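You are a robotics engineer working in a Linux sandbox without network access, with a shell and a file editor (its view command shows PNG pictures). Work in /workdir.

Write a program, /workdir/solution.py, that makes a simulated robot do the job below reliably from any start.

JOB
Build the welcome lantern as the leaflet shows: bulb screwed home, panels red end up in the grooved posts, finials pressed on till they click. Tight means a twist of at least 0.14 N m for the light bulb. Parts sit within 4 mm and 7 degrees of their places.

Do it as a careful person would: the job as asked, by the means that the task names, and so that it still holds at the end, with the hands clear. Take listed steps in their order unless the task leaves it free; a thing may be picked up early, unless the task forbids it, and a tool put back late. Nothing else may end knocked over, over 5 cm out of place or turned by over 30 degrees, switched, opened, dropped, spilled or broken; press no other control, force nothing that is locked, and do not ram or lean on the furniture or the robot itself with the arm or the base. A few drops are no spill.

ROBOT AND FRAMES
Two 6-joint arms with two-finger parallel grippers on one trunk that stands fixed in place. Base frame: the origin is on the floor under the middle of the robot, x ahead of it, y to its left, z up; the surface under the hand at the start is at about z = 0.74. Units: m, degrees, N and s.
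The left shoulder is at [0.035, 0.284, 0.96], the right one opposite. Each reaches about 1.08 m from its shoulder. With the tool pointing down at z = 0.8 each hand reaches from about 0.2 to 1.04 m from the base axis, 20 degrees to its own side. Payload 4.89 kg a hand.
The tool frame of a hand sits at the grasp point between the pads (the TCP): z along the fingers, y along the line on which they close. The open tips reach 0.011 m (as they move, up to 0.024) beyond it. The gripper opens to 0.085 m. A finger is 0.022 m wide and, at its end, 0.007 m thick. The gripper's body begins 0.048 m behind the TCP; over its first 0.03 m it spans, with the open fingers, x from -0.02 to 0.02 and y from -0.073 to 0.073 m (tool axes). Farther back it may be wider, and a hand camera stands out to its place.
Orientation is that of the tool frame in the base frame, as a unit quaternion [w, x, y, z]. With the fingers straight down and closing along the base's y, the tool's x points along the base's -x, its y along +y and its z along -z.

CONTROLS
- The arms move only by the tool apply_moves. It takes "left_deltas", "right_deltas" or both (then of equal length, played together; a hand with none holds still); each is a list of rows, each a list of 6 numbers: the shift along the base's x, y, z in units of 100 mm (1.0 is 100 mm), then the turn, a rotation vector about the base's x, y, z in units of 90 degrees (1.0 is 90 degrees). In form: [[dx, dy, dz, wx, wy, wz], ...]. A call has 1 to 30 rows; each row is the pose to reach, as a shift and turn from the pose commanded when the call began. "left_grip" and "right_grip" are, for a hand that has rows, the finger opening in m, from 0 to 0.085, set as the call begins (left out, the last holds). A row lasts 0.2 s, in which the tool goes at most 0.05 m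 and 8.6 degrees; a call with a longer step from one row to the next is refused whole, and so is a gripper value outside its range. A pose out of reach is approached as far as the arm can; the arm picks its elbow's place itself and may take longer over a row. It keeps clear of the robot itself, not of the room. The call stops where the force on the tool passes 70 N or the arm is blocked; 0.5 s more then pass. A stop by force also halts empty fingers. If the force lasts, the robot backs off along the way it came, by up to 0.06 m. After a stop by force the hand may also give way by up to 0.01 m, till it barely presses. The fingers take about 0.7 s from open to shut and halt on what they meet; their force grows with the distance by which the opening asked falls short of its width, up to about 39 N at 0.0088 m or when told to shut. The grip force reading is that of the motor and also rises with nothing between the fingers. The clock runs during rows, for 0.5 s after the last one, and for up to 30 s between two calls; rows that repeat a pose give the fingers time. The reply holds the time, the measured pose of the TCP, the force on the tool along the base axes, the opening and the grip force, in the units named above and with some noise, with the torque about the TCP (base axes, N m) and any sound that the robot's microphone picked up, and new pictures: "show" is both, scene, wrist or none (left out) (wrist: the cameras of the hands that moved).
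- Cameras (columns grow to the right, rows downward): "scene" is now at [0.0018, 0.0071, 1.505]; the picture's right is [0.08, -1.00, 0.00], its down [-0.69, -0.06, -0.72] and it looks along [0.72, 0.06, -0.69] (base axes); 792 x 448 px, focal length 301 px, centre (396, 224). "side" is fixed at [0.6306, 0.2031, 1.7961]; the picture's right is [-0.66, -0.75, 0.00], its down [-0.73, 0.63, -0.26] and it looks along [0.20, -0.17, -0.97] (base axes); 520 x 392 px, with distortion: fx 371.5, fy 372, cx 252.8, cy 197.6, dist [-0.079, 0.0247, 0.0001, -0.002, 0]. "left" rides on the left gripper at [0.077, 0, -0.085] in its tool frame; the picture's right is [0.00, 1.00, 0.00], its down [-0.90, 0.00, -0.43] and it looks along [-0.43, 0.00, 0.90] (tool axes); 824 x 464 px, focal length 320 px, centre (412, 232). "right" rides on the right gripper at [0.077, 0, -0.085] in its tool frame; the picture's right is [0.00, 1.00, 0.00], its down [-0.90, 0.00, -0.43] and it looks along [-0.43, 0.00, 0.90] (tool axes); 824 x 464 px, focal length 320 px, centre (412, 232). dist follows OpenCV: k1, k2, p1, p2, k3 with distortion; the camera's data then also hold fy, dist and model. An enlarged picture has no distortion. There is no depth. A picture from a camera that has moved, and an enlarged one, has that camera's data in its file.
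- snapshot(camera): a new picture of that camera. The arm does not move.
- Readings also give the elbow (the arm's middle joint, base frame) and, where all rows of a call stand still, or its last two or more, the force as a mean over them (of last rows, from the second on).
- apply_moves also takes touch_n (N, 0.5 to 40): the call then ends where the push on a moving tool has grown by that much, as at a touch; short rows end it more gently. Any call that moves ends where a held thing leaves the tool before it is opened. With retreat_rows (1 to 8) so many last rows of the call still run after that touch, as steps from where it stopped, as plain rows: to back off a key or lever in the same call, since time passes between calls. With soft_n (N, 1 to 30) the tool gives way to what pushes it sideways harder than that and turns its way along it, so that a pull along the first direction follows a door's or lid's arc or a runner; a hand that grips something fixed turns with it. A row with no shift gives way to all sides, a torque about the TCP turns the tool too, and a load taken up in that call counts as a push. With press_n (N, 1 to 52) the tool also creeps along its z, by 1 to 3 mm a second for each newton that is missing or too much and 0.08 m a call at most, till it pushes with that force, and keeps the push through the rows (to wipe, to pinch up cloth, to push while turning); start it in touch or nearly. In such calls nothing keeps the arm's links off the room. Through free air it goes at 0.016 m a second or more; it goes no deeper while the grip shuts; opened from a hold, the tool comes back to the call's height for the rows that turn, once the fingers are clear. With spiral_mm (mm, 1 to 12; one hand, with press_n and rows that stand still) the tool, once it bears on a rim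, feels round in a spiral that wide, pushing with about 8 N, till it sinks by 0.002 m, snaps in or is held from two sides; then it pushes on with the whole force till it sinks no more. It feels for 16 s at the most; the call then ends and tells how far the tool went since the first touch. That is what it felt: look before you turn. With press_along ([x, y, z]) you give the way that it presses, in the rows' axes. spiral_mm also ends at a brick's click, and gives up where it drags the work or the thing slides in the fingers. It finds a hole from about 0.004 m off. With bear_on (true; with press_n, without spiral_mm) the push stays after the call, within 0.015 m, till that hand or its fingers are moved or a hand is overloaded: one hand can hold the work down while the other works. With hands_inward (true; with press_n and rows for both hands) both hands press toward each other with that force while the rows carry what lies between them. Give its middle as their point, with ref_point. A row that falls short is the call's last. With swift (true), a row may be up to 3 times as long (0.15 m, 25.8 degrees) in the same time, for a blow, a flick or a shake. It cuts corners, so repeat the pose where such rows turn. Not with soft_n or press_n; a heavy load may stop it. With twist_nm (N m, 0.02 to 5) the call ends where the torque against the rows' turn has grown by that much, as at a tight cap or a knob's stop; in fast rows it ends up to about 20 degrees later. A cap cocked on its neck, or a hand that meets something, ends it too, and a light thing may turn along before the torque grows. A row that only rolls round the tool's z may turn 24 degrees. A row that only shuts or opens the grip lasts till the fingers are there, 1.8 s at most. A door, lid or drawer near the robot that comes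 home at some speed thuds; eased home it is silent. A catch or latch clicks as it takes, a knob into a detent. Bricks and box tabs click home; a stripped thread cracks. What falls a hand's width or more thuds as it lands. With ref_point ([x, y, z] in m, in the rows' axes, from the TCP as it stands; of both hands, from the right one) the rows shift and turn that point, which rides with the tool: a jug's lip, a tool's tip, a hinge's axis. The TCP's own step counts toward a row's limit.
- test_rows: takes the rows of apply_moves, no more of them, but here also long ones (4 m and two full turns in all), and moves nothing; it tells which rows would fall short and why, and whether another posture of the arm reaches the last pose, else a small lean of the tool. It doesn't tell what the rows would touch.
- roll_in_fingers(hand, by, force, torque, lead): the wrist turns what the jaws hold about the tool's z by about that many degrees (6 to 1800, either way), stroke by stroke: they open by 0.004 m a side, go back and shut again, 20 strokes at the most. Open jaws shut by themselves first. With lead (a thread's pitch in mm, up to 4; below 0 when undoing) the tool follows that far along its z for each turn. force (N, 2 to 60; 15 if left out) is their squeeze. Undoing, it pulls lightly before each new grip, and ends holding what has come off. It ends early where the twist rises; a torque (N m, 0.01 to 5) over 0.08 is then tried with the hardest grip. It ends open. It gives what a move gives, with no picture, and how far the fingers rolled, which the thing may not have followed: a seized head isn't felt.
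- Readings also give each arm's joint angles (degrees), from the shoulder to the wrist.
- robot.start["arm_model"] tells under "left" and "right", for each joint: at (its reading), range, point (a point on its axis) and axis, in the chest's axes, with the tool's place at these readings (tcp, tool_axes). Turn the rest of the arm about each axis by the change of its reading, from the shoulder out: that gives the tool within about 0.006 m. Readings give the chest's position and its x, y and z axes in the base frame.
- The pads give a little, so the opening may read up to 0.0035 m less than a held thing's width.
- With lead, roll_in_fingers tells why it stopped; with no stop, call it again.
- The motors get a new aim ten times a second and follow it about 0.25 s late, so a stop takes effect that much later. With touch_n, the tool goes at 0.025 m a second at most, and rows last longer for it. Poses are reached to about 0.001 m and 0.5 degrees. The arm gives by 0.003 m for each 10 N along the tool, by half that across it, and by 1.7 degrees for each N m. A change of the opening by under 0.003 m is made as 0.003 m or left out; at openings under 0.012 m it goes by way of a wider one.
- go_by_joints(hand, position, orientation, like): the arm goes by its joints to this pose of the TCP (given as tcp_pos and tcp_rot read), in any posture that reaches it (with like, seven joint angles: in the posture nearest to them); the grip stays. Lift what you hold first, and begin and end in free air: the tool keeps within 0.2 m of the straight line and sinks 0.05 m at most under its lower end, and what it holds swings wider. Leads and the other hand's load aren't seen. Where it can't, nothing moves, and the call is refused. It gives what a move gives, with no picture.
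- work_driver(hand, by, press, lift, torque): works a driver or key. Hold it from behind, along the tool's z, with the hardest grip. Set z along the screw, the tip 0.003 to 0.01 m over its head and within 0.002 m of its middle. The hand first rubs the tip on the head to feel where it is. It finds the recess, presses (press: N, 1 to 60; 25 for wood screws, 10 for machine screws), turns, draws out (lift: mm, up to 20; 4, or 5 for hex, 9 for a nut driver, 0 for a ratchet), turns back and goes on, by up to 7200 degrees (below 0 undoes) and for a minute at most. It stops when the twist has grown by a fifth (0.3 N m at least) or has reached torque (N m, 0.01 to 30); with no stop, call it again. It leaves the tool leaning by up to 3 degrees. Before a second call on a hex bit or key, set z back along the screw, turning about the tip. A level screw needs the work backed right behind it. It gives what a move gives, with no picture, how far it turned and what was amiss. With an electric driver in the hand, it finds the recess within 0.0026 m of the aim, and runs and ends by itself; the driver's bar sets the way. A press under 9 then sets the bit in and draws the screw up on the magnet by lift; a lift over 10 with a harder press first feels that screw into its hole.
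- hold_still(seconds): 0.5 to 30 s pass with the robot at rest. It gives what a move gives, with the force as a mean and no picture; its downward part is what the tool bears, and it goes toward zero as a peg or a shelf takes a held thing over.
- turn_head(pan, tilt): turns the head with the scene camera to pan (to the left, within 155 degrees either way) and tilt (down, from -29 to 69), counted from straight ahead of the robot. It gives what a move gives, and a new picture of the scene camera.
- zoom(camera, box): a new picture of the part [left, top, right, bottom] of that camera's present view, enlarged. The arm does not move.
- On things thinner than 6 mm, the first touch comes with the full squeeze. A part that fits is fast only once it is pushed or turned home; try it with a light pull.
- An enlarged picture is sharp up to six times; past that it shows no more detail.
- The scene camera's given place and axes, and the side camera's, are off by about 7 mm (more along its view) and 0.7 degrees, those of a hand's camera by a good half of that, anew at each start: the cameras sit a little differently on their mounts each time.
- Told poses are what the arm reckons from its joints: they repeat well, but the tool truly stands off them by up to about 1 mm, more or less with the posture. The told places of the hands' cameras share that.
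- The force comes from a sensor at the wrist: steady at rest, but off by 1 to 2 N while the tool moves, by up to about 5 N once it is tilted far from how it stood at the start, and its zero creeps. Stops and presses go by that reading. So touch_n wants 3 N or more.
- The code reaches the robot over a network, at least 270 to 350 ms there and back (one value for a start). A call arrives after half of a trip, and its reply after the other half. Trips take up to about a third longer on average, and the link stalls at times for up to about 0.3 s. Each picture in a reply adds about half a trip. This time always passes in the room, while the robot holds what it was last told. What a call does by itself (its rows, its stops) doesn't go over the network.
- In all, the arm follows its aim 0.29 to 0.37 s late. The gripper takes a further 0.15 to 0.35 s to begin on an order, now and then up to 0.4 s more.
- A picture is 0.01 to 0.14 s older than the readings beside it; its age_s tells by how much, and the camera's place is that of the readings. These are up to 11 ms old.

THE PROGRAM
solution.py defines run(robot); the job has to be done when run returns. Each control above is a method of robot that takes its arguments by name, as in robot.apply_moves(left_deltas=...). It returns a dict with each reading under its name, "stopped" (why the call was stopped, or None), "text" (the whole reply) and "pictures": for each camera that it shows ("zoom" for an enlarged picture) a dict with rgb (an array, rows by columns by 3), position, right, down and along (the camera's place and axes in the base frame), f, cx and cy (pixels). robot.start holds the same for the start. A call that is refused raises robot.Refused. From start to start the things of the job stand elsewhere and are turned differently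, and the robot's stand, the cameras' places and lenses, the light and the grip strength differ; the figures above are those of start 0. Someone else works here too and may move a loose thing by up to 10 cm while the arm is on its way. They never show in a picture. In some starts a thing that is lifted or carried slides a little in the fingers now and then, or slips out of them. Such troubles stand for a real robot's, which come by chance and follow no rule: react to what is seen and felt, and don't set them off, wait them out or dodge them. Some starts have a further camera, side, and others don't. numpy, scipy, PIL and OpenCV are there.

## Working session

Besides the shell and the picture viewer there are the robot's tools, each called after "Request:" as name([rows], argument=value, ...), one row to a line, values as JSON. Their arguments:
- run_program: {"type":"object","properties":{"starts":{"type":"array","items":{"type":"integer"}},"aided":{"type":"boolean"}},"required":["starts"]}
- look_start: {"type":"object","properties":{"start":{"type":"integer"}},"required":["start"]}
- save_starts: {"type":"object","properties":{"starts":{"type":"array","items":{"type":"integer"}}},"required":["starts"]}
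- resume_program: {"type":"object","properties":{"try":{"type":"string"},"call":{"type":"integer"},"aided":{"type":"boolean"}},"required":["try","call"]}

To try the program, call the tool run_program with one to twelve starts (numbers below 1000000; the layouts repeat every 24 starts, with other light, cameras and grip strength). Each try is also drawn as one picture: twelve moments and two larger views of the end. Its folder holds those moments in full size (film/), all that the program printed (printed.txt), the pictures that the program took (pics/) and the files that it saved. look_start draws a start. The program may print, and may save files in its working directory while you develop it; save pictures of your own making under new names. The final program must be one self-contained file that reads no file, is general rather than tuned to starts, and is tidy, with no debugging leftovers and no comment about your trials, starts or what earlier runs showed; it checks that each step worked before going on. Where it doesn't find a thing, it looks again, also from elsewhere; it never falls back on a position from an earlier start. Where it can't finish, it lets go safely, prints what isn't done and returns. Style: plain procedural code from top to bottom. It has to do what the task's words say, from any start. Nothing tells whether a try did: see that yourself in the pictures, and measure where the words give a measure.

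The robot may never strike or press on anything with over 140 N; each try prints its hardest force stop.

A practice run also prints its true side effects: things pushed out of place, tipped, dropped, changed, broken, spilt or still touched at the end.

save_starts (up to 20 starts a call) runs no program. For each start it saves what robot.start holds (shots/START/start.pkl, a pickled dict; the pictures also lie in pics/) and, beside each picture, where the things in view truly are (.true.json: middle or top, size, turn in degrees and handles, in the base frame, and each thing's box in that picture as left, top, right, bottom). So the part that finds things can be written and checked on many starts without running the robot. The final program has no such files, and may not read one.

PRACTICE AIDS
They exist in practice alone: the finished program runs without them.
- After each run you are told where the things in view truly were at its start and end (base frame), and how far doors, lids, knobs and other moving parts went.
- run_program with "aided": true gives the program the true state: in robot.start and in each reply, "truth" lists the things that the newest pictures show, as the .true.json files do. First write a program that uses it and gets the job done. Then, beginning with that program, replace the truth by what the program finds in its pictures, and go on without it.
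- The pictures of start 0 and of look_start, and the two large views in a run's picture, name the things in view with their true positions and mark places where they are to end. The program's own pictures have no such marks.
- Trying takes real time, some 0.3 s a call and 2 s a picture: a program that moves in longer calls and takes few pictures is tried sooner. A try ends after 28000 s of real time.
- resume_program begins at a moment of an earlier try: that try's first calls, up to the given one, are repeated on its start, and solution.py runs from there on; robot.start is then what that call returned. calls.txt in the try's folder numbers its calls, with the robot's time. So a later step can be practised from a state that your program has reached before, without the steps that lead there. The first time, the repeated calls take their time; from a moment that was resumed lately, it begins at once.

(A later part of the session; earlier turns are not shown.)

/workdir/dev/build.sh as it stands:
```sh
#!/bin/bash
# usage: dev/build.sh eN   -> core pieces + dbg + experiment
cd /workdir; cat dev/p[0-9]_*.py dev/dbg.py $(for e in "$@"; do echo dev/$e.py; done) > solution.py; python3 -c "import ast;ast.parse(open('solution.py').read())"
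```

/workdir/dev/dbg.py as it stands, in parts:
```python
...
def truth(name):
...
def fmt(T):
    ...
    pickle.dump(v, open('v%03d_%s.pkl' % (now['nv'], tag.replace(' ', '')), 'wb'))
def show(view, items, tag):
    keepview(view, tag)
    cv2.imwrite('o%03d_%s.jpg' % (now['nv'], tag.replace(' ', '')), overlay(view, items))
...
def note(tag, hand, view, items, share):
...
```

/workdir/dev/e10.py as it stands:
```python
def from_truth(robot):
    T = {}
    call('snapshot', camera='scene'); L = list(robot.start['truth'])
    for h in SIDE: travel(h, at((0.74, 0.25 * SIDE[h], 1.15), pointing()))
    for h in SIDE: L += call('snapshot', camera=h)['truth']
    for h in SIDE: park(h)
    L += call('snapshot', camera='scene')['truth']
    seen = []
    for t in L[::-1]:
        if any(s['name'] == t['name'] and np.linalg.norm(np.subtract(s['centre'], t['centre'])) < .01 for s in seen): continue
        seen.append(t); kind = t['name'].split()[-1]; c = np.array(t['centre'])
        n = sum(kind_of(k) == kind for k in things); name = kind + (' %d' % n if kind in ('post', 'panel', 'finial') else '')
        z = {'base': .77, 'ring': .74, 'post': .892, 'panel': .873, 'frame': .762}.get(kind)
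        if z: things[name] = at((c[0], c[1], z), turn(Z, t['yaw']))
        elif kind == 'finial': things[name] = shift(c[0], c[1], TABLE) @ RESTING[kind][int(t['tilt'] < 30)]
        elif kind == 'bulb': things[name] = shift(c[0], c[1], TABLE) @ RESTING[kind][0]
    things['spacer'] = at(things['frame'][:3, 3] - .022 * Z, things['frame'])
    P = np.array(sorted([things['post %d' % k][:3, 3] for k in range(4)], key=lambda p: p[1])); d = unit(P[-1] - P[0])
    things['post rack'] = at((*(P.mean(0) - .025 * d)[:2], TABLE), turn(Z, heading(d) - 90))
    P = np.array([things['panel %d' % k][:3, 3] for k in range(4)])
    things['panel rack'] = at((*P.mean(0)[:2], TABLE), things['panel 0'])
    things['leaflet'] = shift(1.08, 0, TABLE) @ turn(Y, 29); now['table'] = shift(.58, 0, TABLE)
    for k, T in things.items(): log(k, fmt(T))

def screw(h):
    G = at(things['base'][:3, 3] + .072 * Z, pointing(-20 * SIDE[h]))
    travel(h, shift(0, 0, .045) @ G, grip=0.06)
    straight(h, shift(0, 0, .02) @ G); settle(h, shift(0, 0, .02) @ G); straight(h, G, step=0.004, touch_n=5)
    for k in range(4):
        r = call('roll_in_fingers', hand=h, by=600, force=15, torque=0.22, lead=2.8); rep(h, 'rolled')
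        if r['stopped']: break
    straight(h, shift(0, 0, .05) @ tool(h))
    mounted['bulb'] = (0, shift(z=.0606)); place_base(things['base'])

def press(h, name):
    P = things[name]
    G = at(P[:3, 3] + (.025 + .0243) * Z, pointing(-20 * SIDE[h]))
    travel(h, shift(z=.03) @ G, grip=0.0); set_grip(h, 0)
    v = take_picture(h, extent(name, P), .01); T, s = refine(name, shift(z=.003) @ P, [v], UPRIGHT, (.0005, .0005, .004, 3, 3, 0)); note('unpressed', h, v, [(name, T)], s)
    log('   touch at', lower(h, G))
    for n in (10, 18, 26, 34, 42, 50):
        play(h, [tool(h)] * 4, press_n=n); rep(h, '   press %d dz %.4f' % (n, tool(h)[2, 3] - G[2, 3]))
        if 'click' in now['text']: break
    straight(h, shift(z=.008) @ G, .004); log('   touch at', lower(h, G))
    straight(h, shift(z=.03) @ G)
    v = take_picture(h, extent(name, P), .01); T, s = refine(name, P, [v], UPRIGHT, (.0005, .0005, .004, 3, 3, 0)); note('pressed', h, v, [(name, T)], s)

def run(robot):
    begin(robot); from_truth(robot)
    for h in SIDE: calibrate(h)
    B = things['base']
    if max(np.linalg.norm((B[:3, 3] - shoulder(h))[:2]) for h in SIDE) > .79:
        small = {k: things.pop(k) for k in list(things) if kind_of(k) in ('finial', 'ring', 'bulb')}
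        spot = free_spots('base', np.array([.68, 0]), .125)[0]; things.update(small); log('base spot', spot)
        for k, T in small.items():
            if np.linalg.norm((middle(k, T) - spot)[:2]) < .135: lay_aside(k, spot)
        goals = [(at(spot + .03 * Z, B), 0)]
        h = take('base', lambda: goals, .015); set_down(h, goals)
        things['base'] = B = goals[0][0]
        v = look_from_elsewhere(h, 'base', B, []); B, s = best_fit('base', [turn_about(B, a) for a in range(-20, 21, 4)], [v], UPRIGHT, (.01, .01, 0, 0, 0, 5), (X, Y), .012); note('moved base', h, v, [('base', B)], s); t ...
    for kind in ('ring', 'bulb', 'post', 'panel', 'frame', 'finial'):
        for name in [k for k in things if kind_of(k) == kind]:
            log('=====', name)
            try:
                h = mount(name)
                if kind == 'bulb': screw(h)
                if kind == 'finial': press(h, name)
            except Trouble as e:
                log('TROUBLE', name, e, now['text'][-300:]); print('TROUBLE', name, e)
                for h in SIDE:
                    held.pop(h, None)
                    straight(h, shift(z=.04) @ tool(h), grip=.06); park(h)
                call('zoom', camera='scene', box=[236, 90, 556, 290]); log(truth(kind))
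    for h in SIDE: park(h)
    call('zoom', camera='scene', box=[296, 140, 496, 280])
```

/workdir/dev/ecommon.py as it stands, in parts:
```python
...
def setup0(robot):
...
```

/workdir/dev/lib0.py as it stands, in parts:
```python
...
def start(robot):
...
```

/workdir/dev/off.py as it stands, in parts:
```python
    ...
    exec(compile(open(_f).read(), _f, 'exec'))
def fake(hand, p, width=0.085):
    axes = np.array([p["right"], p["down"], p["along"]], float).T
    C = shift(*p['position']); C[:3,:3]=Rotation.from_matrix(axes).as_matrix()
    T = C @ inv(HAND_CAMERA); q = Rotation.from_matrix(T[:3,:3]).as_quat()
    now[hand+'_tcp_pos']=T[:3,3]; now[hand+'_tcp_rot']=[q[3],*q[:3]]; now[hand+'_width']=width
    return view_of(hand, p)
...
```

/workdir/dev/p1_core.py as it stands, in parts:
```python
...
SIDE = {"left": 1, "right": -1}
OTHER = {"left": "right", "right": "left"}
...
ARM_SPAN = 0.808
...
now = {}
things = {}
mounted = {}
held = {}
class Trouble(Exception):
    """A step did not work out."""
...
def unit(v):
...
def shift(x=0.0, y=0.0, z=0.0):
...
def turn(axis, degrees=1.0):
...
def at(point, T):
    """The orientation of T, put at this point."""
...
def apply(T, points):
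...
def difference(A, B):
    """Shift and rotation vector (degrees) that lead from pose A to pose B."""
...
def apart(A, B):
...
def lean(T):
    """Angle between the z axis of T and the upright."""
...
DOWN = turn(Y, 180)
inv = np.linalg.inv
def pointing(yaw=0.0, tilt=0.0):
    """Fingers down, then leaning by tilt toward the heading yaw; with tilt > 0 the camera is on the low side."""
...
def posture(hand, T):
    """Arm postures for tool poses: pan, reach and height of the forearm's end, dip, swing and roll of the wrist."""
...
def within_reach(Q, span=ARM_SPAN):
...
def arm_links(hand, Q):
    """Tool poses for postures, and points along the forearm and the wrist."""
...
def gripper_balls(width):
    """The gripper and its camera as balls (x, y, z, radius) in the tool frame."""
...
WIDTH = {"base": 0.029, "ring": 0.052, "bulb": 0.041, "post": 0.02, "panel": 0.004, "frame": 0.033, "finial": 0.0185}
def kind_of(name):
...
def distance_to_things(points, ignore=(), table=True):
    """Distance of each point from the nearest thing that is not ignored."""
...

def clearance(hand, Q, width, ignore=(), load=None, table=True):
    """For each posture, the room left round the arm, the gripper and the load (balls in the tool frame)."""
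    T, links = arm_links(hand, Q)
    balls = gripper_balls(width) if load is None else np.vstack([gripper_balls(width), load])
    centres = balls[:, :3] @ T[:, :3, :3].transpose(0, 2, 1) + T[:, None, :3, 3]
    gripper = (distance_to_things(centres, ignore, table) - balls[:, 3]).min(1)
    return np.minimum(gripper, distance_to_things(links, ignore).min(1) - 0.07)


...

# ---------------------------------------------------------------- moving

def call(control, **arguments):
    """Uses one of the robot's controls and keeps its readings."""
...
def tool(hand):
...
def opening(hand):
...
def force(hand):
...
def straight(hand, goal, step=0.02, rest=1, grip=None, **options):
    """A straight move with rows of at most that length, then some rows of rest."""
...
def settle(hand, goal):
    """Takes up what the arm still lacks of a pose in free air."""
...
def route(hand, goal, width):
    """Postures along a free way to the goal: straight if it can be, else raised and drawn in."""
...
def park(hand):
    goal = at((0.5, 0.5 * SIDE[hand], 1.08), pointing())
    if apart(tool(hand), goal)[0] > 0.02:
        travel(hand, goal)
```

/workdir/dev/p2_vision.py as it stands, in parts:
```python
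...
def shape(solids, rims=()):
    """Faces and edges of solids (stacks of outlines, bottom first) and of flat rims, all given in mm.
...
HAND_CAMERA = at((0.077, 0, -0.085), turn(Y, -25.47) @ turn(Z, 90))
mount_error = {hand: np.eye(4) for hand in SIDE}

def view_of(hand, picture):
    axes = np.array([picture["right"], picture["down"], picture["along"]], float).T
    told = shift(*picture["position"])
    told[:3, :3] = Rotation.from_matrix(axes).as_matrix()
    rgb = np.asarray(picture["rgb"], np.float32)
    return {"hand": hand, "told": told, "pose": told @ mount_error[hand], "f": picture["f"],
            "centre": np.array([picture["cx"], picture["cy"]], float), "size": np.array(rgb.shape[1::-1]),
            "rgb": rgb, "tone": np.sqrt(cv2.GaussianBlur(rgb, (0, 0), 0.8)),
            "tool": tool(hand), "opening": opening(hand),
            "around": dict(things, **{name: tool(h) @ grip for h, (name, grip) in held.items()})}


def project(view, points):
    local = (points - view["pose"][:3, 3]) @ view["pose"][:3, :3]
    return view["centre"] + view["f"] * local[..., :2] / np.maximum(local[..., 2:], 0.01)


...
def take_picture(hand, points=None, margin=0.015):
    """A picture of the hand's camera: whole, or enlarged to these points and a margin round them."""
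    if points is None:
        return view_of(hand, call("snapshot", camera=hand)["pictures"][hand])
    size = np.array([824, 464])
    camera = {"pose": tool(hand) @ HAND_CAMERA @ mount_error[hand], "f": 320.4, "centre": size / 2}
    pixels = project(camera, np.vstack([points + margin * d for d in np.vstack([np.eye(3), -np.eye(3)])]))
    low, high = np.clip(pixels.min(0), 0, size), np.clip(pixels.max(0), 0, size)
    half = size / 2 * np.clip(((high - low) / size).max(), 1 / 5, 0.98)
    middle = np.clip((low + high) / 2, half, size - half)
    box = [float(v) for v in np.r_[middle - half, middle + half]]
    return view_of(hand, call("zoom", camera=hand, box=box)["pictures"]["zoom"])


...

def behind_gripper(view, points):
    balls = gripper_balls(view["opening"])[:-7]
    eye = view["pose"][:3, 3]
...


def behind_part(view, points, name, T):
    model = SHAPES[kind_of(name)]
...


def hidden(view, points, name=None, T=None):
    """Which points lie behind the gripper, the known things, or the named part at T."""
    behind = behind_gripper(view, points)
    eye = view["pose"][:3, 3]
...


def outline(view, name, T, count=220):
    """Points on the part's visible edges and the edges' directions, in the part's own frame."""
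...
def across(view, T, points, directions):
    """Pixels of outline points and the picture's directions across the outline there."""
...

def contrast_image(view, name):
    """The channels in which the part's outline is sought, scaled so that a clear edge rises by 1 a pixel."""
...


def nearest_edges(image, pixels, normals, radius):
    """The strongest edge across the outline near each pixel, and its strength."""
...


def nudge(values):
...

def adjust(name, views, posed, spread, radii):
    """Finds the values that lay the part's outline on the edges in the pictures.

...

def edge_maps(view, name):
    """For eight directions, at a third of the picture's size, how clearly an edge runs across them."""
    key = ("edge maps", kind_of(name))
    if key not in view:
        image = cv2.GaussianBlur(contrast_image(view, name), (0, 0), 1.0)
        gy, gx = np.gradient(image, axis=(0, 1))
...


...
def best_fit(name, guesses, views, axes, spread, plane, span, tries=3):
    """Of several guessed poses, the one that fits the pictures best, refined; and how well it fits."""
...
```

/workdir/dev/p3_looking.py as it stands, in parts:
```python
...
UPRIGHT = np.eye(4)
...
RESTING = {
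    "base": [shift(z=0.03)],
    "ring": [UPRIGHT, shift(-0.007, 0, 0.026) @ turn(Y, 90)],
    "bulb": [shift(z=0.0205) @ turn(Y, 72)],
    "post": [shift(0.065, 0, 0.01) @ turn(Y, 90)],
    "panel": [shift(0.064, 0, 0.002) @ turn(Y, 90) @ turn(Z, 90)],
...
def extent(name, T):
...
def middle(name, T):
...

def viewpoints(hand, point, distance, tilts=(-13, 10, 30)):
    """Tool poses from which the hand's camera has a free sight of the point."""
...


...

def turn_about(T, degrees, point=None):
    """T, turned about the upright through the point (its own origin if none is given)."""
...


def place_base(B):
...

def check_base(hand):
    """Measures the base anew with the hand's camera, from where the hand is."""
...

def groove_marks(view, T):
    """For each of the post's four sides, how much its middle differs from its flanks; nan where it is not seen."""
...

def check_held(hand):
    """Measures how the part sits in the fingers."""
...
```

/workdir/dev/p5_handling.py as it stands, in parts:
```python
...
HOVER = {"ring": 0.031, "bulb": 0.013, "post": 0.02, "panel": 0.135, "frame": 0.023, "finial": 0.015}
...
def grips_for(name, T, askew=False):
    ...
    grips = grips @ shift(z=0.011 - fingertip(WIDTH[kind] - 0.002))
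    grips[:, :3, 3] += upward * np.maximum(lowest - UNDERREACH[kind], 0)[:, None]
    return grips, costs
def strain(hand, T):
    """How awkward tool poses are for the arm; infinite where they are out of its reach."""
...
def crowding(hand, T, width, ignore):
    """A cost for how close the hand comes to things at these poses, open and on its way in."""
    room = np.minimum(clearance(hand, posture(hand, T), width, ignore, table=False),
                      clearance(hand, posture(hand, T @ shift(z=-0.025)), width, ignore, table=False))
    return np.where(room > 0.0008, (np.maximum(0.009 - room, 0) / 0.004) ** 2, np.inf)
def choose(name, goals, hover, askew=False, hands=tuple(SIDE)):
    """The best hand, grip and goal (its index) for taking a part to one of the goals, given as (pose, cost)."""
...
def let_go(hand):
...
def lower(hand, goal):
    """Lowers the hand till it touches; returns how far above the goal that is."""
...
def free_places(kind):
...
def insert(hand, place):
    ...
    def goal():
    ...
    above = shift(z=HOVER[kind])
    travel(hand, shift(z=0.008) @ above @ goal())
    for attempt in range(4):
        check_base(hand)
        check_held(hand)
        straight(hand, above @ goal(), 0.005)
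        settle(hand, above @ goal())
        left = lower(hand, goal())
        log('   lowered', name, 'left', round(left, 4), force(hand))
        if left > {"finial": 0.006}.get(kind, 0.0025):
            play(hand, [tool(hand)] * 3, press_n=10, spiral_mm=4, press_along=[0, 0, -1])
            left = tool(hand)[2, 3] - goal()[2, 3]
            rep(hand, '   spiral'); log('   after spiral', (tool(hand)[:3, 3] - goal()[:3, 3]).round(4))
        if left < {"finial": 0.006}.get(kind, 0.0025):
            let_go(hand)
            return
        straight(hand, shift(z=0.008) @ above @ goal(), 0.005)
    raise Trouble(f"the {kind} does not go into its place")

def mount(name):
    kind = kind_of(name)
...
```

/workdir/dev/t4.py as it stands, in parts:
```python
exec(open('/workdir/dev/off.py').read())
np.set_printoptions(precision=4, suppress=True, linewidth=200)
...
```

View /workdir/pics/m_a.png

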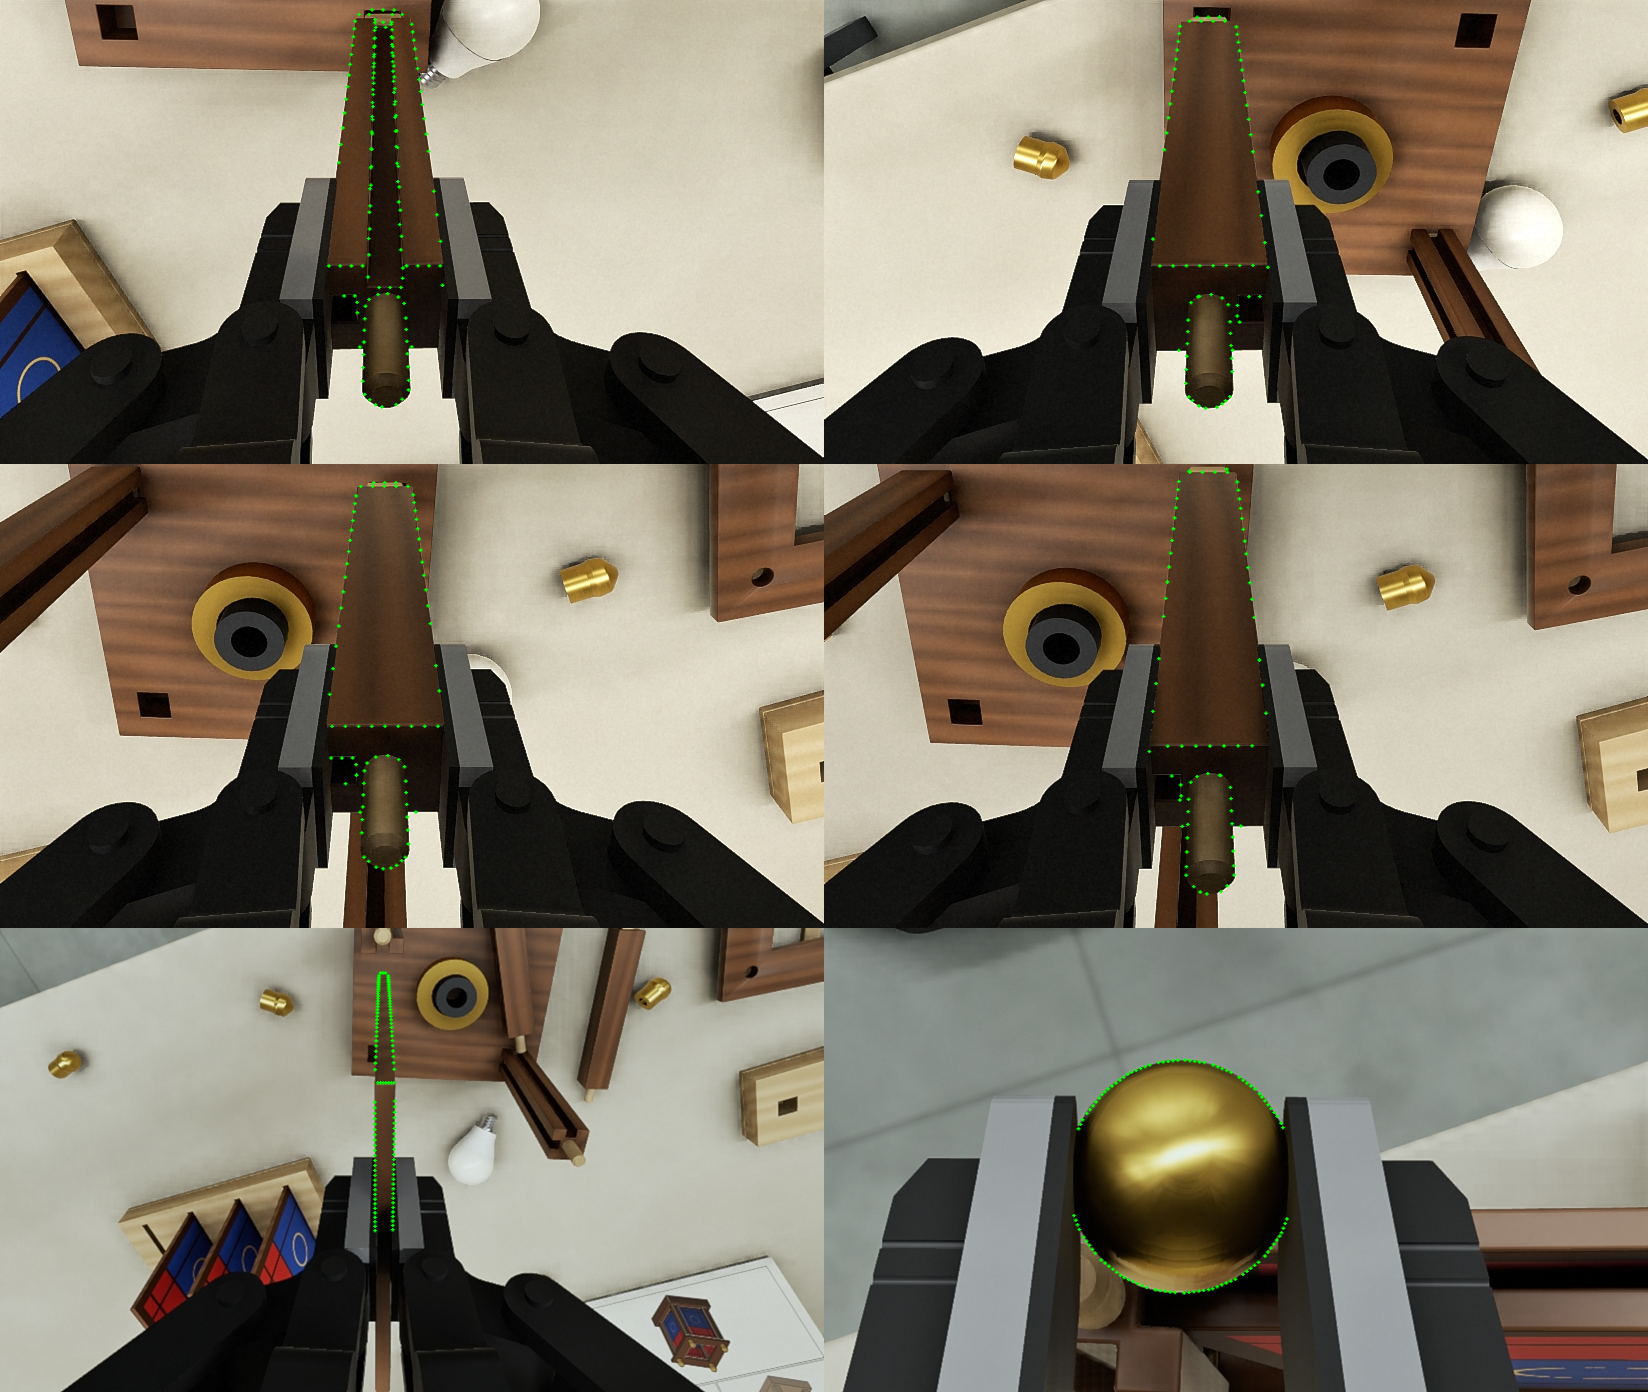

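```bash
cd /workdir
python3 - <<'EOF'
s=open('dev/p1_core.py').read()
a=s.index("def clearance("); b=s.index("# ---------------------------------------------------------------- moving")
s=s[:a]+'''def parked(hand):
    return at((0.42, 0.58 * SIDE[hand], 1.1), pointing())


def arm_balls(hand, T, width=0.085):
    """The whole arm as balls in the base frame, with its tool at T."""
    balls, links = gripper_balls(width), arm_links(hand, posture(hand, T))[1][0]
    return np.vstack([np.c_[apply(T, balls[:, :3]), balls[:, 3]], np.c_[links, np.full(len(links), 0.06)]])


def clearance(hand, Q, width, ignore=(), load=None, table=True, other=None):
    """For each posture, the room left round the arm, the gripper and the load (balls in the tool frame).

    The other arm counts where it is now, or with its tool at the pose given.
    """
    T, links = arm_links(hand, Q)
    balls = gripper_balls(width) if load is None else np.vstack([gripper_balls(width), load])
    centres = np.concatenate([balls[:, :3] @ T[:, :3, :3].transpose(0, 2, 1) + T[:, None, :3, 3], links], 1)
    radii = np.r_[balls[:, 3], np.full(links.shape[1], 0.07)]
    room = (distance_to_things(centres, ignore, table) - radii).min(1)
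    arm = arm_balls(OTHER[hand], tool(OTHER[hand]) if other is None else other)
    arm, stout = arm[arm[:, 3] > 0.011], radii > 0.011
    between = np.linalg.norm(centres[:, stout, None] - arm[:, :3], axis=-1) - radii[stout, None] - arm[:, 3]
    return np.minimum(room, between.min((1, 2)) - 0.025)


'''+s[b:]
s=s.replace('''    goal = at((0.5, 0.5 * SIDE[hand], 1.08), pointing())
    if apart(tool(hand), goal)[0] > 0.02:
        travel(hand, goal)''','''    if apart(tool(hand), parked(hand))[0] > 0.02:
        travel(hand, parked(hand))''')
open('dev/p1_core.py','w').write(s)

s=open('dev/p2_vision.py').read()
a=s.index("def view_of("); b=s.index("def project(")
s=s[:a]+'''def camera_at(hand, T, width=0.085):
    """The hand's camera with the tool at T, and all that may get in its way."""
    own = gripper_balls(width)[:-7]
    other = arm_balls(OTHER[hand], tool(OTHER[hand]), opening(OTHER[hand]))
    return {"hand": hand, "tool": T, "told": T @ HAND_CAMERA, "pose": T @ HAND_CAMERA @ mount_error[hand],
            "f": 320.4, "centre": np.array([412.0, 232.0]), "size": np.array([824, 464]),
            "robot": np.vstack([np.c_[apply(T, own[:, :3]), own[:, 3]], other]),
            "around": dict(things, **{name: tool(h) @ grip for h, (name, grip) in held.items()})}


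def view_of(hand, picture):
    told = shift(*picture["position"])
    told[:3, :3] = Rotation.from_matrix(np.array([picture["right"], picture["down"], picture["along"]]).T).as_matrix()
    rgb = np.asarray(picture["rgb"], np.float32)
    return dict(camera_at(hand, tool(hand), opening(hand)), told=told, pose=told @ mount_error[hand], f=picture["f"],
                centre=np.array([picture["cx"], picture["cy"]], float), size=np.array(rgb.shape[1::-1]),
                rgb=rgb, tone=np.sqrt(cv2.GaussianBlur(rgb, (0, 0), 0.8)))


'''+s[b:]
s=s.replace('''    size = np.array([824, 464])
    camera = {"pose": tool(hand) @ HAND_CAMERA @ mount_error[hand], "f": 320.4, "centre": size / 2}
''','''    camera = camera_at(hand, tool(hand))
    size = camera["size"]
''')
a=s.index("def behind_gripper("); b=s.index("def behind_part(")
s=s[:a]+'''def behind_robot(view, points):
    eye = view["pose"][:3, 3]
    centres = view["robot"][:, :3] - eye
    along = unit(points - eye) @ centres.T
    near = (centres ** 2).sum(1) - along ** 2 < (view["robot"][:, 3] + 0.0008) ** 2
    return (near & (along > 0) & (along < np.linalg.norm(points - eye, axis=1)[:, None])).any(1)


'''+s[b:]
s=s.replace("behind = behind_gripper(view, points)","behind = behind_robot(view, points)")
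a=s.index("def adjust("); b=s.index("def edge_maps(")
s=s[:a]+'''def adjust(names, views, posed, spread, radii):
    """Finds the values that lay the outlines of the named parts on the edges in the pictures.

    posed(values) gives poses by name, and the views, for these values; spread tells how far each may stray.
    Returns the values and, for each part, the share of its outline that lies on an edge.
    """
    spread = np.array(spread, float)
    free = np.diag(spread)[spread > 0]
    x, shares = np.zeros(len(free)), dict.fromkeys(names, 0.0)
    for radius in radii:
        poses, cameras = posed(x @ free)
        found = []
        for (k, camera), name in itertools.product(enumerate(cameras), names):
            points, directions = outline(dict(camera, around=dict(camera["around"], **poses)), name, poses[name])
            if len(points) > 10:
                pixels, normals = across(camera, poses[name], points, directions)
                edges, strength = nearest_edges(views[k]["tone"], pixels, normals, radius)
                found.append((k, name, points, normals, edges, strength * contrast_gain(name)))
        if not found:
            return x @ free, dict.fromkeys(names, 0.0)
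        clear = np.clip(np.concatenate([f[5] for f in found]) * 2.5 - 0.5, 0, 1)

        def misses(x):
            poses, cameras = posed(x @ free)
            return np.concatenate([((project(cameras[k], apply(poses[name], points)) - edges) * normals).sum(1)
                                   for k, name, points, normals, edges, _ in found])

        for _ in range(3):
            e = misses(x)
            J = np.stack([(misses(x + d) - e) / 1e-4 for d in 1e-4 * np.eye(len(x))], 1)
            weights = clear / (1 + (e / max(0.6, radius / 4)) ** 2) ** 1.5
            x = x - np.linalg.solve(J.T @ (J * weights[:, None]) + 4 * np.eye(len(x)), J.T @ (weights * e) + 4 * x)
        on_edge, owners = clear * np.exp(-0.5 * (misses(x) / 1.3) ** 2), np.concatenate([[f[1]] * len(f[2]) for f in found])
        shares = {name: on_edge[owners == name].sum() / ((owners == name).sum() + 5) for name in names}
    return x @ free, shares


def refine(name, T, views, axes, spread, radii=(7, 4, 3, 3)):
    """Fits a part's pose, which may shift along and turn about the given axes by about spread."""
    F = at(T[:3, 3], axes)
    rest = inv(F) @ T
    values, shares = adjust([name], views, lambda v: ({name: F @ nudge(v) @ rest}, views), spread, radii)
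    return F @ nudge(values) @ rest, shares[name]


'''+s[b:]
a=s.index("def contrast_image("); b=s.index("def nearest_edges(")
s=s[:a]+'''def contrast_gain(name):
    """The factor that makes a clear edge of this part rise by about 1 a pixel."""
    return {"bulb": 8, "finial": 4}.get(kind_of(name), 3)


'''+s[b:]
s=s.replace('''key = ("edge maps", kind_of(name))''','''key = ("edge maps", contrast_gain(name))''').replace("cv2.GaussianBlur(contrast_image(view, name), (0, 0), 1.0)",'cv2.GaussianBlur(view["tone"] * contrast_gain(name), (0, 0), 1.0)')
open('dev/p2_vision.py','w').write(s)

s=open('dev/p3_looking.py').read()
a=s.index("def viewpoints("); b=s.index("def turn_about(")
s=s[:a]+'''def viewpoints(hand, point, distance, slants):
    """The hand's camera in all free places from which it faces the point; slants are (tilt, roll) of the tool."""
    for far in (distance, 1.3 * distance, 1.7 * distance):
        back = shift(0.233 * far - 0.077, 0, 0.085 - 0.972 * far)
        poses = np.array([at(point, pointing(yaw, tilt)) @ turn(Z, roll) @ back
                          for tilt, roll in slants for yaw in range(-170, 180, 20)])
        poses = poses[within_reach(posture(hand, poses), ARM_SPAN - 0.01)]
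        if len(poses):
            poses = poses[clearance(hand, posture(hand, poses), 0.085) > 0.03]
        if len(poses) > 2:
            break
    if not len(poses):
        raise Trouble("there is no place to look from")
    return [camera_at(hand, T) for T in poses]


def in_sight(camera, name, T):
    """The share of the part's outline that the camera would see."""
    return len(outline(camera, name, T, 40)[0]) / 40


def look_from_elsewhere(hand, name, T, views, slants=((-13, 0), (10, 0), (30, 0)), margin=0.015):
    """A picture of the part from the viewpoint close at hand that adds most to the views taken so far."""
    point, points = middle(name, T), extent(name, T)

    def merit(camera):
        sight = unit(camera["told"][:3, 3] - point)
        change = [min(np.linalg.norm(sight - unit(v["told"][:3, 3] - point)), 0.6)
                  + min(apart(camera["tool"], v["tool"])[1], 90) / 250 for v in views]
        return min(change, default=sight[2]) + in_sight(camera, name, T) - apart(camera["tool"], tool(hand))[1] / 600

    cameras = viewpoints(hand, point, 0.2 + np.ptp(points, axis=0).max() / 2, slants)
    travel(hand, max(cameras, key=merit)["tool"], 0.085)
    return take_picture(hand, points, margin)


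def calibrate(hand):
    """Finds how the hand's camera really sits on its mount, from pictures of the base at differing slants."""
    park(OTHER[hand])
    views, B = [], things["base"]
    for slant in ((0, 0), (35, 0), (30, 90), (35, 180), (30, -90), (20, 0)):
        try:
            view = look_from_elsewhere(hand, "base", B, views, [slant], 0.02)
        except Trouble:
            continue
        view["base"], share = best_fit("base", [turn_about(B, a) for a in (-6, 0, 6)], [view], UPRIGHT,
                                       (0.02, 0.02, 0.008, 1, 1, 8), (X, Y), 0.025)
        note('cal view', hand, view, [("base", view["base"])], share)
        if share > 0.6:
            views.append(view)
    if len(views) < 4:
        raise Trouble("the base is not where it was seen")

    def posed(values):
        error = nudge(values[:6])
        return ({"base": turn_about(shift(*values[6:8]) @ B, values[8])},
                [dict(view, pose=view["told"] @ error) for view in views])

    spread = np.array([0.005] * 3 + [0.4] * 3 + [0.02, 0.02, 5])

    def misses(x):
        poses, cameras = posed(x * spread)
        return np.concatenate([x] + [(project(camera, extent("base", poses["base"])[::9])
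                                      - project(view, extent("base", view["base"])[::9])).ravel()
                                     for camera, view in zip(cameras, views)])

    first = least_squares(misses, np.zeros(9), loss="soft_l1").x * spread
    values, shares = adjust(["base"], views, lambda v: posed(first + v), spread / 3, (5, 3, 3))
    log('calibrated', hand, len(views), (first + values).round(4).tolist(), shares)
    if shares["base"] < 0.65:
        raise Trouble("the pictures of the base do not agree")
    mount_error[hand] = nudge((first + values)[:6])
    things.update(posed(first + values)[0])


'''+s[b:]
a=s.index("def check_base("); b=s.index("def groove_marks(")
s=s[:a]+s[b:]
a=s.index("def check_held(")
s=s[:a]+'''def watch(hand):
    """Brings the other hand's camera to where it sees the held part, as far as may be along the line of the grip."""
    name, grip = held[hand]
    T = tool(hand) @ grip
    point = (middle(name, T) + things["base"][:3, 3] + 0.05 * Z) / 2

    def merit(camera):
        sight = unit(camera["told"][:3, 3] - middle(name, T))
        squarely = min(abs(sight @ tool(hand)[:3, 1]), 0.4 if kind_of(name) in ("finial", "ring") else 0.7)
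        return (squarely + 1.5 * in_sight(camera, name, T) + 0.7 * in_sight(camera, "base", things["base"])
                - 0.1 * strain(OTHER[hand], camera["tool"])[0] - apart(camera["tool"], tool(OTHER[hand]))[1] / 900)

    travel(OTHER[hand], max(viewpoints(OTHER[hand], point, 0.33, ((32, 0), (44, 0), (56, 0))), key=merit)["tool"], 0.085)


def measure_held(hand):
    """Measures, with both hands' cameras, how the part sits in the fingers and where the lantern stands."""
    name, grip = held[hand]
    F, B = tool(hand), things["base"]
    T = F @ grip
    frame = ["base"] + [part for part in mounted if kind_of(part) == "post"]
    lantern = np.vstack([extent(part, things[part]) for part in frame])
    views = [take_picture(h, points, 0.01) for points in (extent(name, T), lantern) for h in (OTHER[hand], hand)]
    B, share = best_fit("base", [B], views[2:], UPRIGHT, (0.003, 0.003, 0, 0, 0, 3), (X, Y), 0.008)
    if share < 0.45:
        note('lost base', hand, views[2], [("base", B)], share)
        raise Trouble("the base is not where it was seen")
    pivot = F @ shift(z=0.012)
    guesses = [pivot @ turn(Y, a) @ inv(pivot) @ T for a in (0, -3, 3, -7, 7, -12, 12)]
    spread = [0.003, 0.0005, 0.003, 0.5, 3, 0.7]
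    found, share = best_fit(name, guesses, views[:2], F, spread, (F[:3, 0], F[:3, 2]), 0.008)

    def posed(values):
        base = turn_about(shift(*values[6:8]) @ B, values[8])
        poses = dict({part: base @ U for part, (_, U) in mounted.items()}, base=base)
        poses[name] = pivot @ nudge(values[:6]) @ inv(pivot) @ found
        return poses, [view if view["hand"] == hand else dict(view, pose=shift(*values[9:]) @ view["pose"])
                       for view in views]

    values, shares = adjust(frame + [name], views, posed, spread + [0.001, 0.001, 1] + [0.0003] * 3, (4, 3))
    poses, cameras = posed(values)
    for camera in cameras: note('held ' + name, camera['hand'], camera, [(n, poses[n]) for n in [name] + frame], shares[name])
    d, w = difference(grip, inv(F) @ poses[name]); log('    in-hand change', (d * 1000).round(1), w.round(1), 'base', fmt(poses['base']), (difference(things['base'], poses['base'])[0] * 1000).round(1), 'cam', (values[9:] * 1000).round(1), {k: round(float(v), 2) for k, v in shares.items()})
    place_base(poses["base"])
    if shares[name] > 0.45:
        held[hand] = (name, inv(F) @ poses[name])
    return shares[name] > 0.45
'''
open('dev/p3_looking.py','w').write(s)

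s=open('dev/p5_handling.py').read()
s=s.replace('''    room = np.minimum(clearance(hand, posture(hand, T), width, ignore, table=False),
                      clearance(hand, posture(hand, T @ shift(z=-0.025)), width, ignore, table=False))''','''    room = np.min([clearance(hand, posture(hand, U), width, ignore, table=False, other=parked(OTHER[hand]))
                   for U in (T, T @ shift(z=-0.025))], 0)''')
s=s.replace('''    grips[:, :3, 3] += upward''','''    if kind in ("bulb", "finial") and lean(T) > 30:
        costs = costs + ((grips @ turn(Y, -38))[:, :3, 2] @ T[:3, 2]) ** 4
    grips[:, :3, 3] += upward''')
a=s.index("    travel(hand, shift(z=0.008) @ above @ goal())"); b=s.index("def mount(")
s=s[:a]+'''    travel(hand, shift(z=0.008) @ above @ goal())
    watch(hand)
    for attempt in range(4):
        measure_held(hand)
        straight(hand, above @ goal(), 0.005)
        settle(hand, above @ goal())
        left = lower(hand, goal())
        log('   lowered', name, 'left', round(left, 4), force(hand), 'side', ((tool(hand)[:3, 3] - goal()[:3, 3]) * 1000).round(1))
        if left < {"finial": 0.006}.get(kind, 0.0025):
            let_go(hand)
            return
        straight(hand, shift(z=0.004) @ above @ goal(), 0.005)
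    raise Trouble(f"the {kind} does not go into its place")


'''+s[b:]
open('dev/p5_handling.py','w').write(s)

s=open('dev/e10.py').read()
a=s.index("            except Trouble as e:"); b=s.index("    for h in SIDE: park(h)\n    call('zoom', camera='scene', box=[296")
s=s[:a]+'''            except Trouble as e:
                log('TROUBLE', name, e, now['stopped']); print('TROUBLE', name, e)
                call('zoom', camera='scene', box=[236, 90, 556, 290]); log(truth(kind)); return
'''+s[b:]
s=s.replace("G = at(things['base'][:3, 3] + .072 * Z, pointing(-20 * SIDE[h]))\n","G = at(things['base'][:3, 3] + .072 * Z, pointing(-20 * SIDE[h])); park(OTHER[h])\n")
s=s.replace("    P = things[name]\n    G = at(P","    P = things[name]; park(OTHER[h])\n    G = at(P")
open('dev/e10.py','w').write(s)
s=open('dev/dbg.py').read()
s=s.replace("    show(view, items, tag)\n    log('%3d","    view = dict(view, around=dict(view['around'], **dict(items)))\n    show(view, items, tag)\n    log('%3d")
open('dev/dbg.py','w').write(s)
s=open('dev/off.py').read()
s=s.replace("def fake(hand, p, width=0.085):\n","def settool(hand, T, width=.085):\n    q = Rotation.from_matrix(T[:3,:3]).as_quat(); now[hand+'_tcp_pos']=T[:3,3]; now[hand+'_tcp_rot']=[q[3],*q[:3]]; now[hand+'_width']=width\nfor _h in SIDE: settool(_h, parked(_h))\ndef fake(hand, p, width=0.085):\n")
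s+='''
def log(*a): print(*a)
'''
open('dev/off.py','w').write(s)
EOF
cat > dev/t2.py <<'EOF'
exec(open('/workdir/dev/off.py').read()); exec(open('/workdir/dev/ecommon.py').read())
import time
class R: start=pickle.load(open('/workdir/shots/0/start.pkl','rb'))
B=setup0(R); things['base']=at((.69,0,.77),B); things['ring']=shift(.634,-.237,.74); things['bulb']=shift(.68,.3,.74)@turn(Z,170)@RESTING['bulb'][0]
things['finial 0']=shift(.64,-.329,.74)@turn(Z,105)@RESTING['finial'][0]
def travel(h, G, grip=None, step=0):
    t=time.time(); Q=route(h,G,.085); print('   travel', h, fmt(G@DOWN), 'rows', len(Q), round(time.time()-t,2)); settool(h,G,.03)
for name in ('ring','bulb','post 0','post 1','post 2','post 3','panel 0','panel 1','panel 2','panel 3','frame','finial 0'):
    for h in SIDE: settool(h,parked(h))
    t=time.time(); k=kind_of(name); pl=free_places(k)
    p=choose(name,[(things['base']@T,0) for _,T in pl],HOVER[k]); h=p[0]
    held[h]=(name,inv(p[1])@things.pop(name)); G=things['base']@pl[p[2]][1]@inv(held[h][1])
    print(name, (p[0],fmt(p[1]@DOWN), fmt(G@DOWN)), round(time.time()-t,2))
    settool(h,shift(z=HOVER[k]+.008)@G,WIDTH[k]); t=time.time(); watch(h); print('   watch',round(time.time()-t,2), in_sight(camera_at(OTHER[h],tool(OTHER[h])),name,tool(h)@held[h][1]))
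    held.pop(h); mounted[name]=pl[p[2]]; place_base(things['base'])
EOF
python3 dev/t2.py; dev/build.sh e10
```

```text
ring ('right', '(0.6340 -0.2370 0.7631) yaw 0.0 lean 0.0 toward 180', '(0.6900 -0.0000 0.7931) yaw 17.1 lean 0.0 toward -163') 0.38
   travel left (0.4976 0.0339 0.9499) yaw -10.0 lean 56.0 toward 170 rows 104 0.02
   watch 0.06 0.9Traceback (most recent call last):
  File "/workdir/dev/t2.py", line 11, in <module>
    p=choose(name,[(things['base']@T,0) for _,T in pl],HOVER[k]); h=p[0]
                                                                    ~^^^
TypeError: 'NoneType' object is not subscriptable
```

```bash
cd /workdir && sed -i "s/shift(.68,.3,.74)/shift(.68,.45,.74)/" dev/t2.py && python3 dev/t2.py; dev/build.sh e10
```

```text
ring ('right', '(0.6340 -0.2370 0.7631) yaw 0.0 lean 0.0 toward 180', '(0.6900 -0.0000 0.7931) yaw 17.1 lean 0.0 toward -163') 0.38
   travel left (0.4976 0.0339 0.9499) yaw -10.0 lean 56.0 toward 170 rows 104 0.02
   watch 0.06 0.9
bulb ('left', '(0.6742 0.4510 0.7727) yaw 170.0 lean 30.0 toward 170', '(0.6813 0.0046 0.8474) yaw -27.9 lean 42.0 toward 152') 0.04
   travel right (0.6232 -0.1836 0.9714) yaw 70.0 lean 56.0 toward -110 rows 46 0.01
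   watch 0.06 0.775
post 0 ('left', '(0.8740 0.2980 0.8884) yaw -89.0 lean 0.0 toward 91', '(0.7643 0.0229 0.8964) yaw -27.9 lean 0.0 toward 152') 0.03
   travel right (0.6469 -0.0842 1.0415) yaw 50.0 lean 32.0 toward -130 rows 72 0.01
   watch 0.08 0.55
post 1 ('left', '(0.8730 0.3480 0.8884) yaw -89.0 lean 0.0 toward 91', '(0.6157 -0.0229 0.8964) yaw -27.9 lean 0.0 toward 152') 0.03
   travel right (0.6955 -0.1287 1.0415) yaw 110.0 lean 32.0 toward -70 rows 62 0.01
   watch 0.07 0.675
post 2 ('left', '(0.8720 0.3980 0.8884) yaw 91.0 lean 0.0 toward -89', '(0.6671 0.0743 0.8964) yaw -27.9 lean 0.0 toward 152') 0.03
   travel right (0.5093 -0.0605 0.9734) yaw 30.0 lean 56.0 toward -150 rows 86 0.01
   watch 0.08 0.6
post 3 ('left', '(0.8710 0.4480 0.8884) yaw 91.0 lean 0.0 toward -89', '(0.7129 -0.0743 0.8964) yaw -117.9 lean 0.0 toward 62') 0.03
   travel right (0.5402 -0.0087 1.0112) yaw -10.0 lean 44.0 toward 170 rows 121 0.12
   watch 0.18 0.5
panel 0 ('right', '(0.8630 -0.1990 0.8743) yaw -2.0 lean 0.0 toward 178', '(0.6414 0.0257 0.8993) yaw 62.1 lean 0.0 toward -118') 0.04
   travel left (0.5045 0.0413 1.0682) yaw -10.0 lean 44.0 toward 170 rows 112 0.12
   watch 0.18 0.9
panel 1 ('right', '(0.8610 -0.2490 0.8743) yaw -2.0 lean 0.0 toward 178', '(0.7386 -0.0257 0.8993) yaw 62.1 lean 0.0 toward -118') 0.05
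   travel left (0.6716 0.1044 1.0985) yaw -70.0 lean 32.0 toward 110 rows 65 0.01
   watch 0.08 0.9
panel 2 ('right', '(0.8590 -0.2980 0.8743) yaw -2.0 lean 0.0 toward 178', '(0.6643 -0.0486 0.8993) yaw -27.9 lean 0.0 toward 152') 0.03
   travel left (0.6771 0.1005 1.0985) yaw -90.0 lean 32.0 toward 90 rows 64 0.01
   watch 0.08 0.9
panel 3 ('right', '(0.8570 -0.3430 0.8743) yaw -2.0 lean 0.0 toward 178', '(0.7157 0.0486 0.8993) yaw -27.9 lean 0.0 toward 152') 0.03
   travel left (0.7029 0.1880 1.0682) yaw -90.0 lean 44.0 toward 90 rows 50 0.01
   watch 0.07 0.925
frame ('left', '(0.6885 0.2229 0.7784) yaw -6.4 lean 0.0 toward 174', '(0.6626 -0.0517 0.9244) yaw -27.9 lean 0.0 toward 152') 0.22
   travel right (0.5848 -0.1254 1.0472) yaw 50.0 lean 44.0 toward -130 rows 63 0.01
   watch 0.06 0.8
finial 0 ('right', '(0.6365 -0.3160 0.7672) yaw 105.0 lean 45.0 toward 105', '(0.6974 -0.0791 0.9353) yaw 17.1 lean 39.0 toward -163') 0.24
   travel left (0.7014 0.0877 1.0815) yaw -90.0 lean 32.0 toward 90 rows 66 0.01
   watch 0.07 0.8
```

```bash
cd /workdir && sed -i 's/point, 0.33, ((32/point, 0.37, ((32/' dev/p3_looking.py && dev/build.sh e10
```

```text
(no output)
```

Request:
run_program(starts=[0,1], aided=true)

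```text
start 0: the program ran to its end; ended at 291 s after 110 calls; force stops 0; side effects: none; picture: runs/014_start0/film.png
truly, at the start (base frame, m): lantern base middle [0.751, -0.001, 0.768], turned -118.0 degrees; brass ring middle [0.634, -0.237, 0.747], turned -141.0 degrees; grooved post middle [0.871, 0.448, 0.828], turned -89.0 degrees; silk panel middle [0.863, -0.199, 0.809], turned -2.0 degrees; grooved post middle [0.872, 0.398, 0.828], turned 1.0 degrees; silk panel middle [0.861, -0.249, 0.809], turned -2.0 degrees; grooved post middle [0.873, 0.348, 0.828], turned -89.0 degrees; silk panel middle [0.859, -0.298, 0.809], turned -2.0 degrees; grooved post middle [0.874, 0.298, 0.828], turned 91.0 degrees; silk panel middle [0.857, -0.343, 0.809], turned -2.0 degrees; top frame middle [0.695, 0.281, 0.758], turned -96.0 degrees; light bulb middle [0.933, 0.158, 0.756], turned 88.0 degrees; brass finial middle [0.726, 0.149, 0.749], turned -85.0 degrees; brass finial middle [1.037, 0.008, 0.749], turned 134.0 degrees; brass finial middle [0.651, -0.135, 0.749], turned -126.0 degrees; brass finial middle [0.64, -0.329, 0.749], turned -75.0 degrees
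truly, at the end (base frame, m): lantern base middle [0.68, 0.0, 0.768], turned -112.0 degrees; brass ring middle [0.68, 0.0, 0.777], turned -112.0 degrees; grooved post middle [0.871, 0.448, 0.828], turned -89.0 degrees; silk panel middle [0.863, -0.199, 0.809], turned -2.0 degrees; grooved post middle [0.872, 0.398, 0.828], turned 1.0 degrees; silk panel middle [0.861, -0.249, 0.809], turned -2.0 degrees; grooved post middle [0.873, 0.348, 0.828], turned -89.0 degrees; silk panel middle [0.859, -0.298, 0.809], turned -2.0 degrees; grooved post middle [0.874, 0.298, 0.828], turned 91.0 degrees; silk panel middle [0.857, -0.343, 0.809], turned -2.0 degrees; top frame middle [0.695, 0.281, 0.758], turned -96.0 degrees; light bulb middle [0.694, 0.421, 0.756], turned -27.0 degrees; brass finial middle [0.726, 0.149, 0.749], turned -85.0 degrees; brass finial middle [1.037, 0.008, 0.749], turned 134.0 degrees; brass finial middle [0.651, -0.135, 0.749], turned -126.0 degrees; brass finial middle [0.64, -0.329, 0.749], turned -75.0 degrees
TROUBLE bulb no grip on the bulb could be settled

start 1: the program ran to its end; ended at 298 s after 112 calls; force stops 0; side effects: none; picture: runs/014_start1/film.png
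truly, at the start (base frame, m): lantern base middle [0.868, 0.059, 0.768], turned -9.0 degrees; brass ring middle [0.676, 0.111, 0.747], turned 85.0 degrees; grooved post middle [0.952, 0.393, 0.828], turned -114.0 degrees; silk panel middle [0.894, -0.173, 0.809], turned 9.0 degrees; grooved post middle [0.932, 0.347, 0.828], turned -24.0 degrees; silk panel middle [0.902, -0.222, 0.809], turned 9.0 degrees; grooved post middle [0.911, 0.301, 0.828], turned -114.0 degrees; silk panel middle [0.909, -0.272, 0.809], turned 9.0 degrees; grooved post middle [0.891, 0.256, 0.828], turned 66.0 degrees; silk panel middle [0.916, -0.316, 0.809], turned 9.0 degrees; top frame middle [0.713, 0.256, 0.758], turned -84.0 degrees; light bulb middle [0.718, -0.02, 0.756], turned -147.0 degrees; brass finial middle [0.758, -0.218, 0.749], turned -74.0 degrees; brass finial middle [0.612, -0.099, 0.749], turned 18.0 degrees; brass finial middle [0.616, -0.236, 0.752], turned -110.0 degrees; brass finial middle [0.778, -0.279, 0.749], turned 76.0 degrees
truly, at the end (base frame, m): lantern base middle [0.68, 0.001, 0.768], turned -9.0 degrees; brass ring middle [0.789, 0.41, 0.747], turned 82.0 degrees; grooved post middle [0.952, 0.393, 0.828], turned -114.0 degrees; silk panel middle [0.894, -0.173, 0.809], turned 9.0 degrees; grooved post middle [0.932, 0.347, 0.828], turned -24.0 degrees; silk panel middle [0.902, -0.222, 0.809], turned 9.0 degrees; grooved post middle [0.911, 0.301, 0.828], turned -114.0 degrees; silk panel middle [0.909, -0.272, 0.809], turned 9.0 degrees; grooved post middle [0.891, 0.256, 0.828], turned 66.0 degrees; silk panel middle [0.916, -0.316, 0.809], turned 9.0 degrees; top frame middle [0.713, 0.256, 0.758], turned -84.0 degrees; light bulb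 middle [0.693, 0.39, 0.756], turned -30.0 degrees; brass finial middle [0.758, -0.218, 0.749], turned -74.0 degrees; brass finial middle [0.68, -0.296, 0.749], turned 76.0 degrees; brass finial middle [0.616, -0.236, 0.752], turned -110.0 degrees; brass finial middle [0.778, -0.279, 0.749], turned 76.0 degrees
TROUBLE ring the fingers did not close on the ring
```

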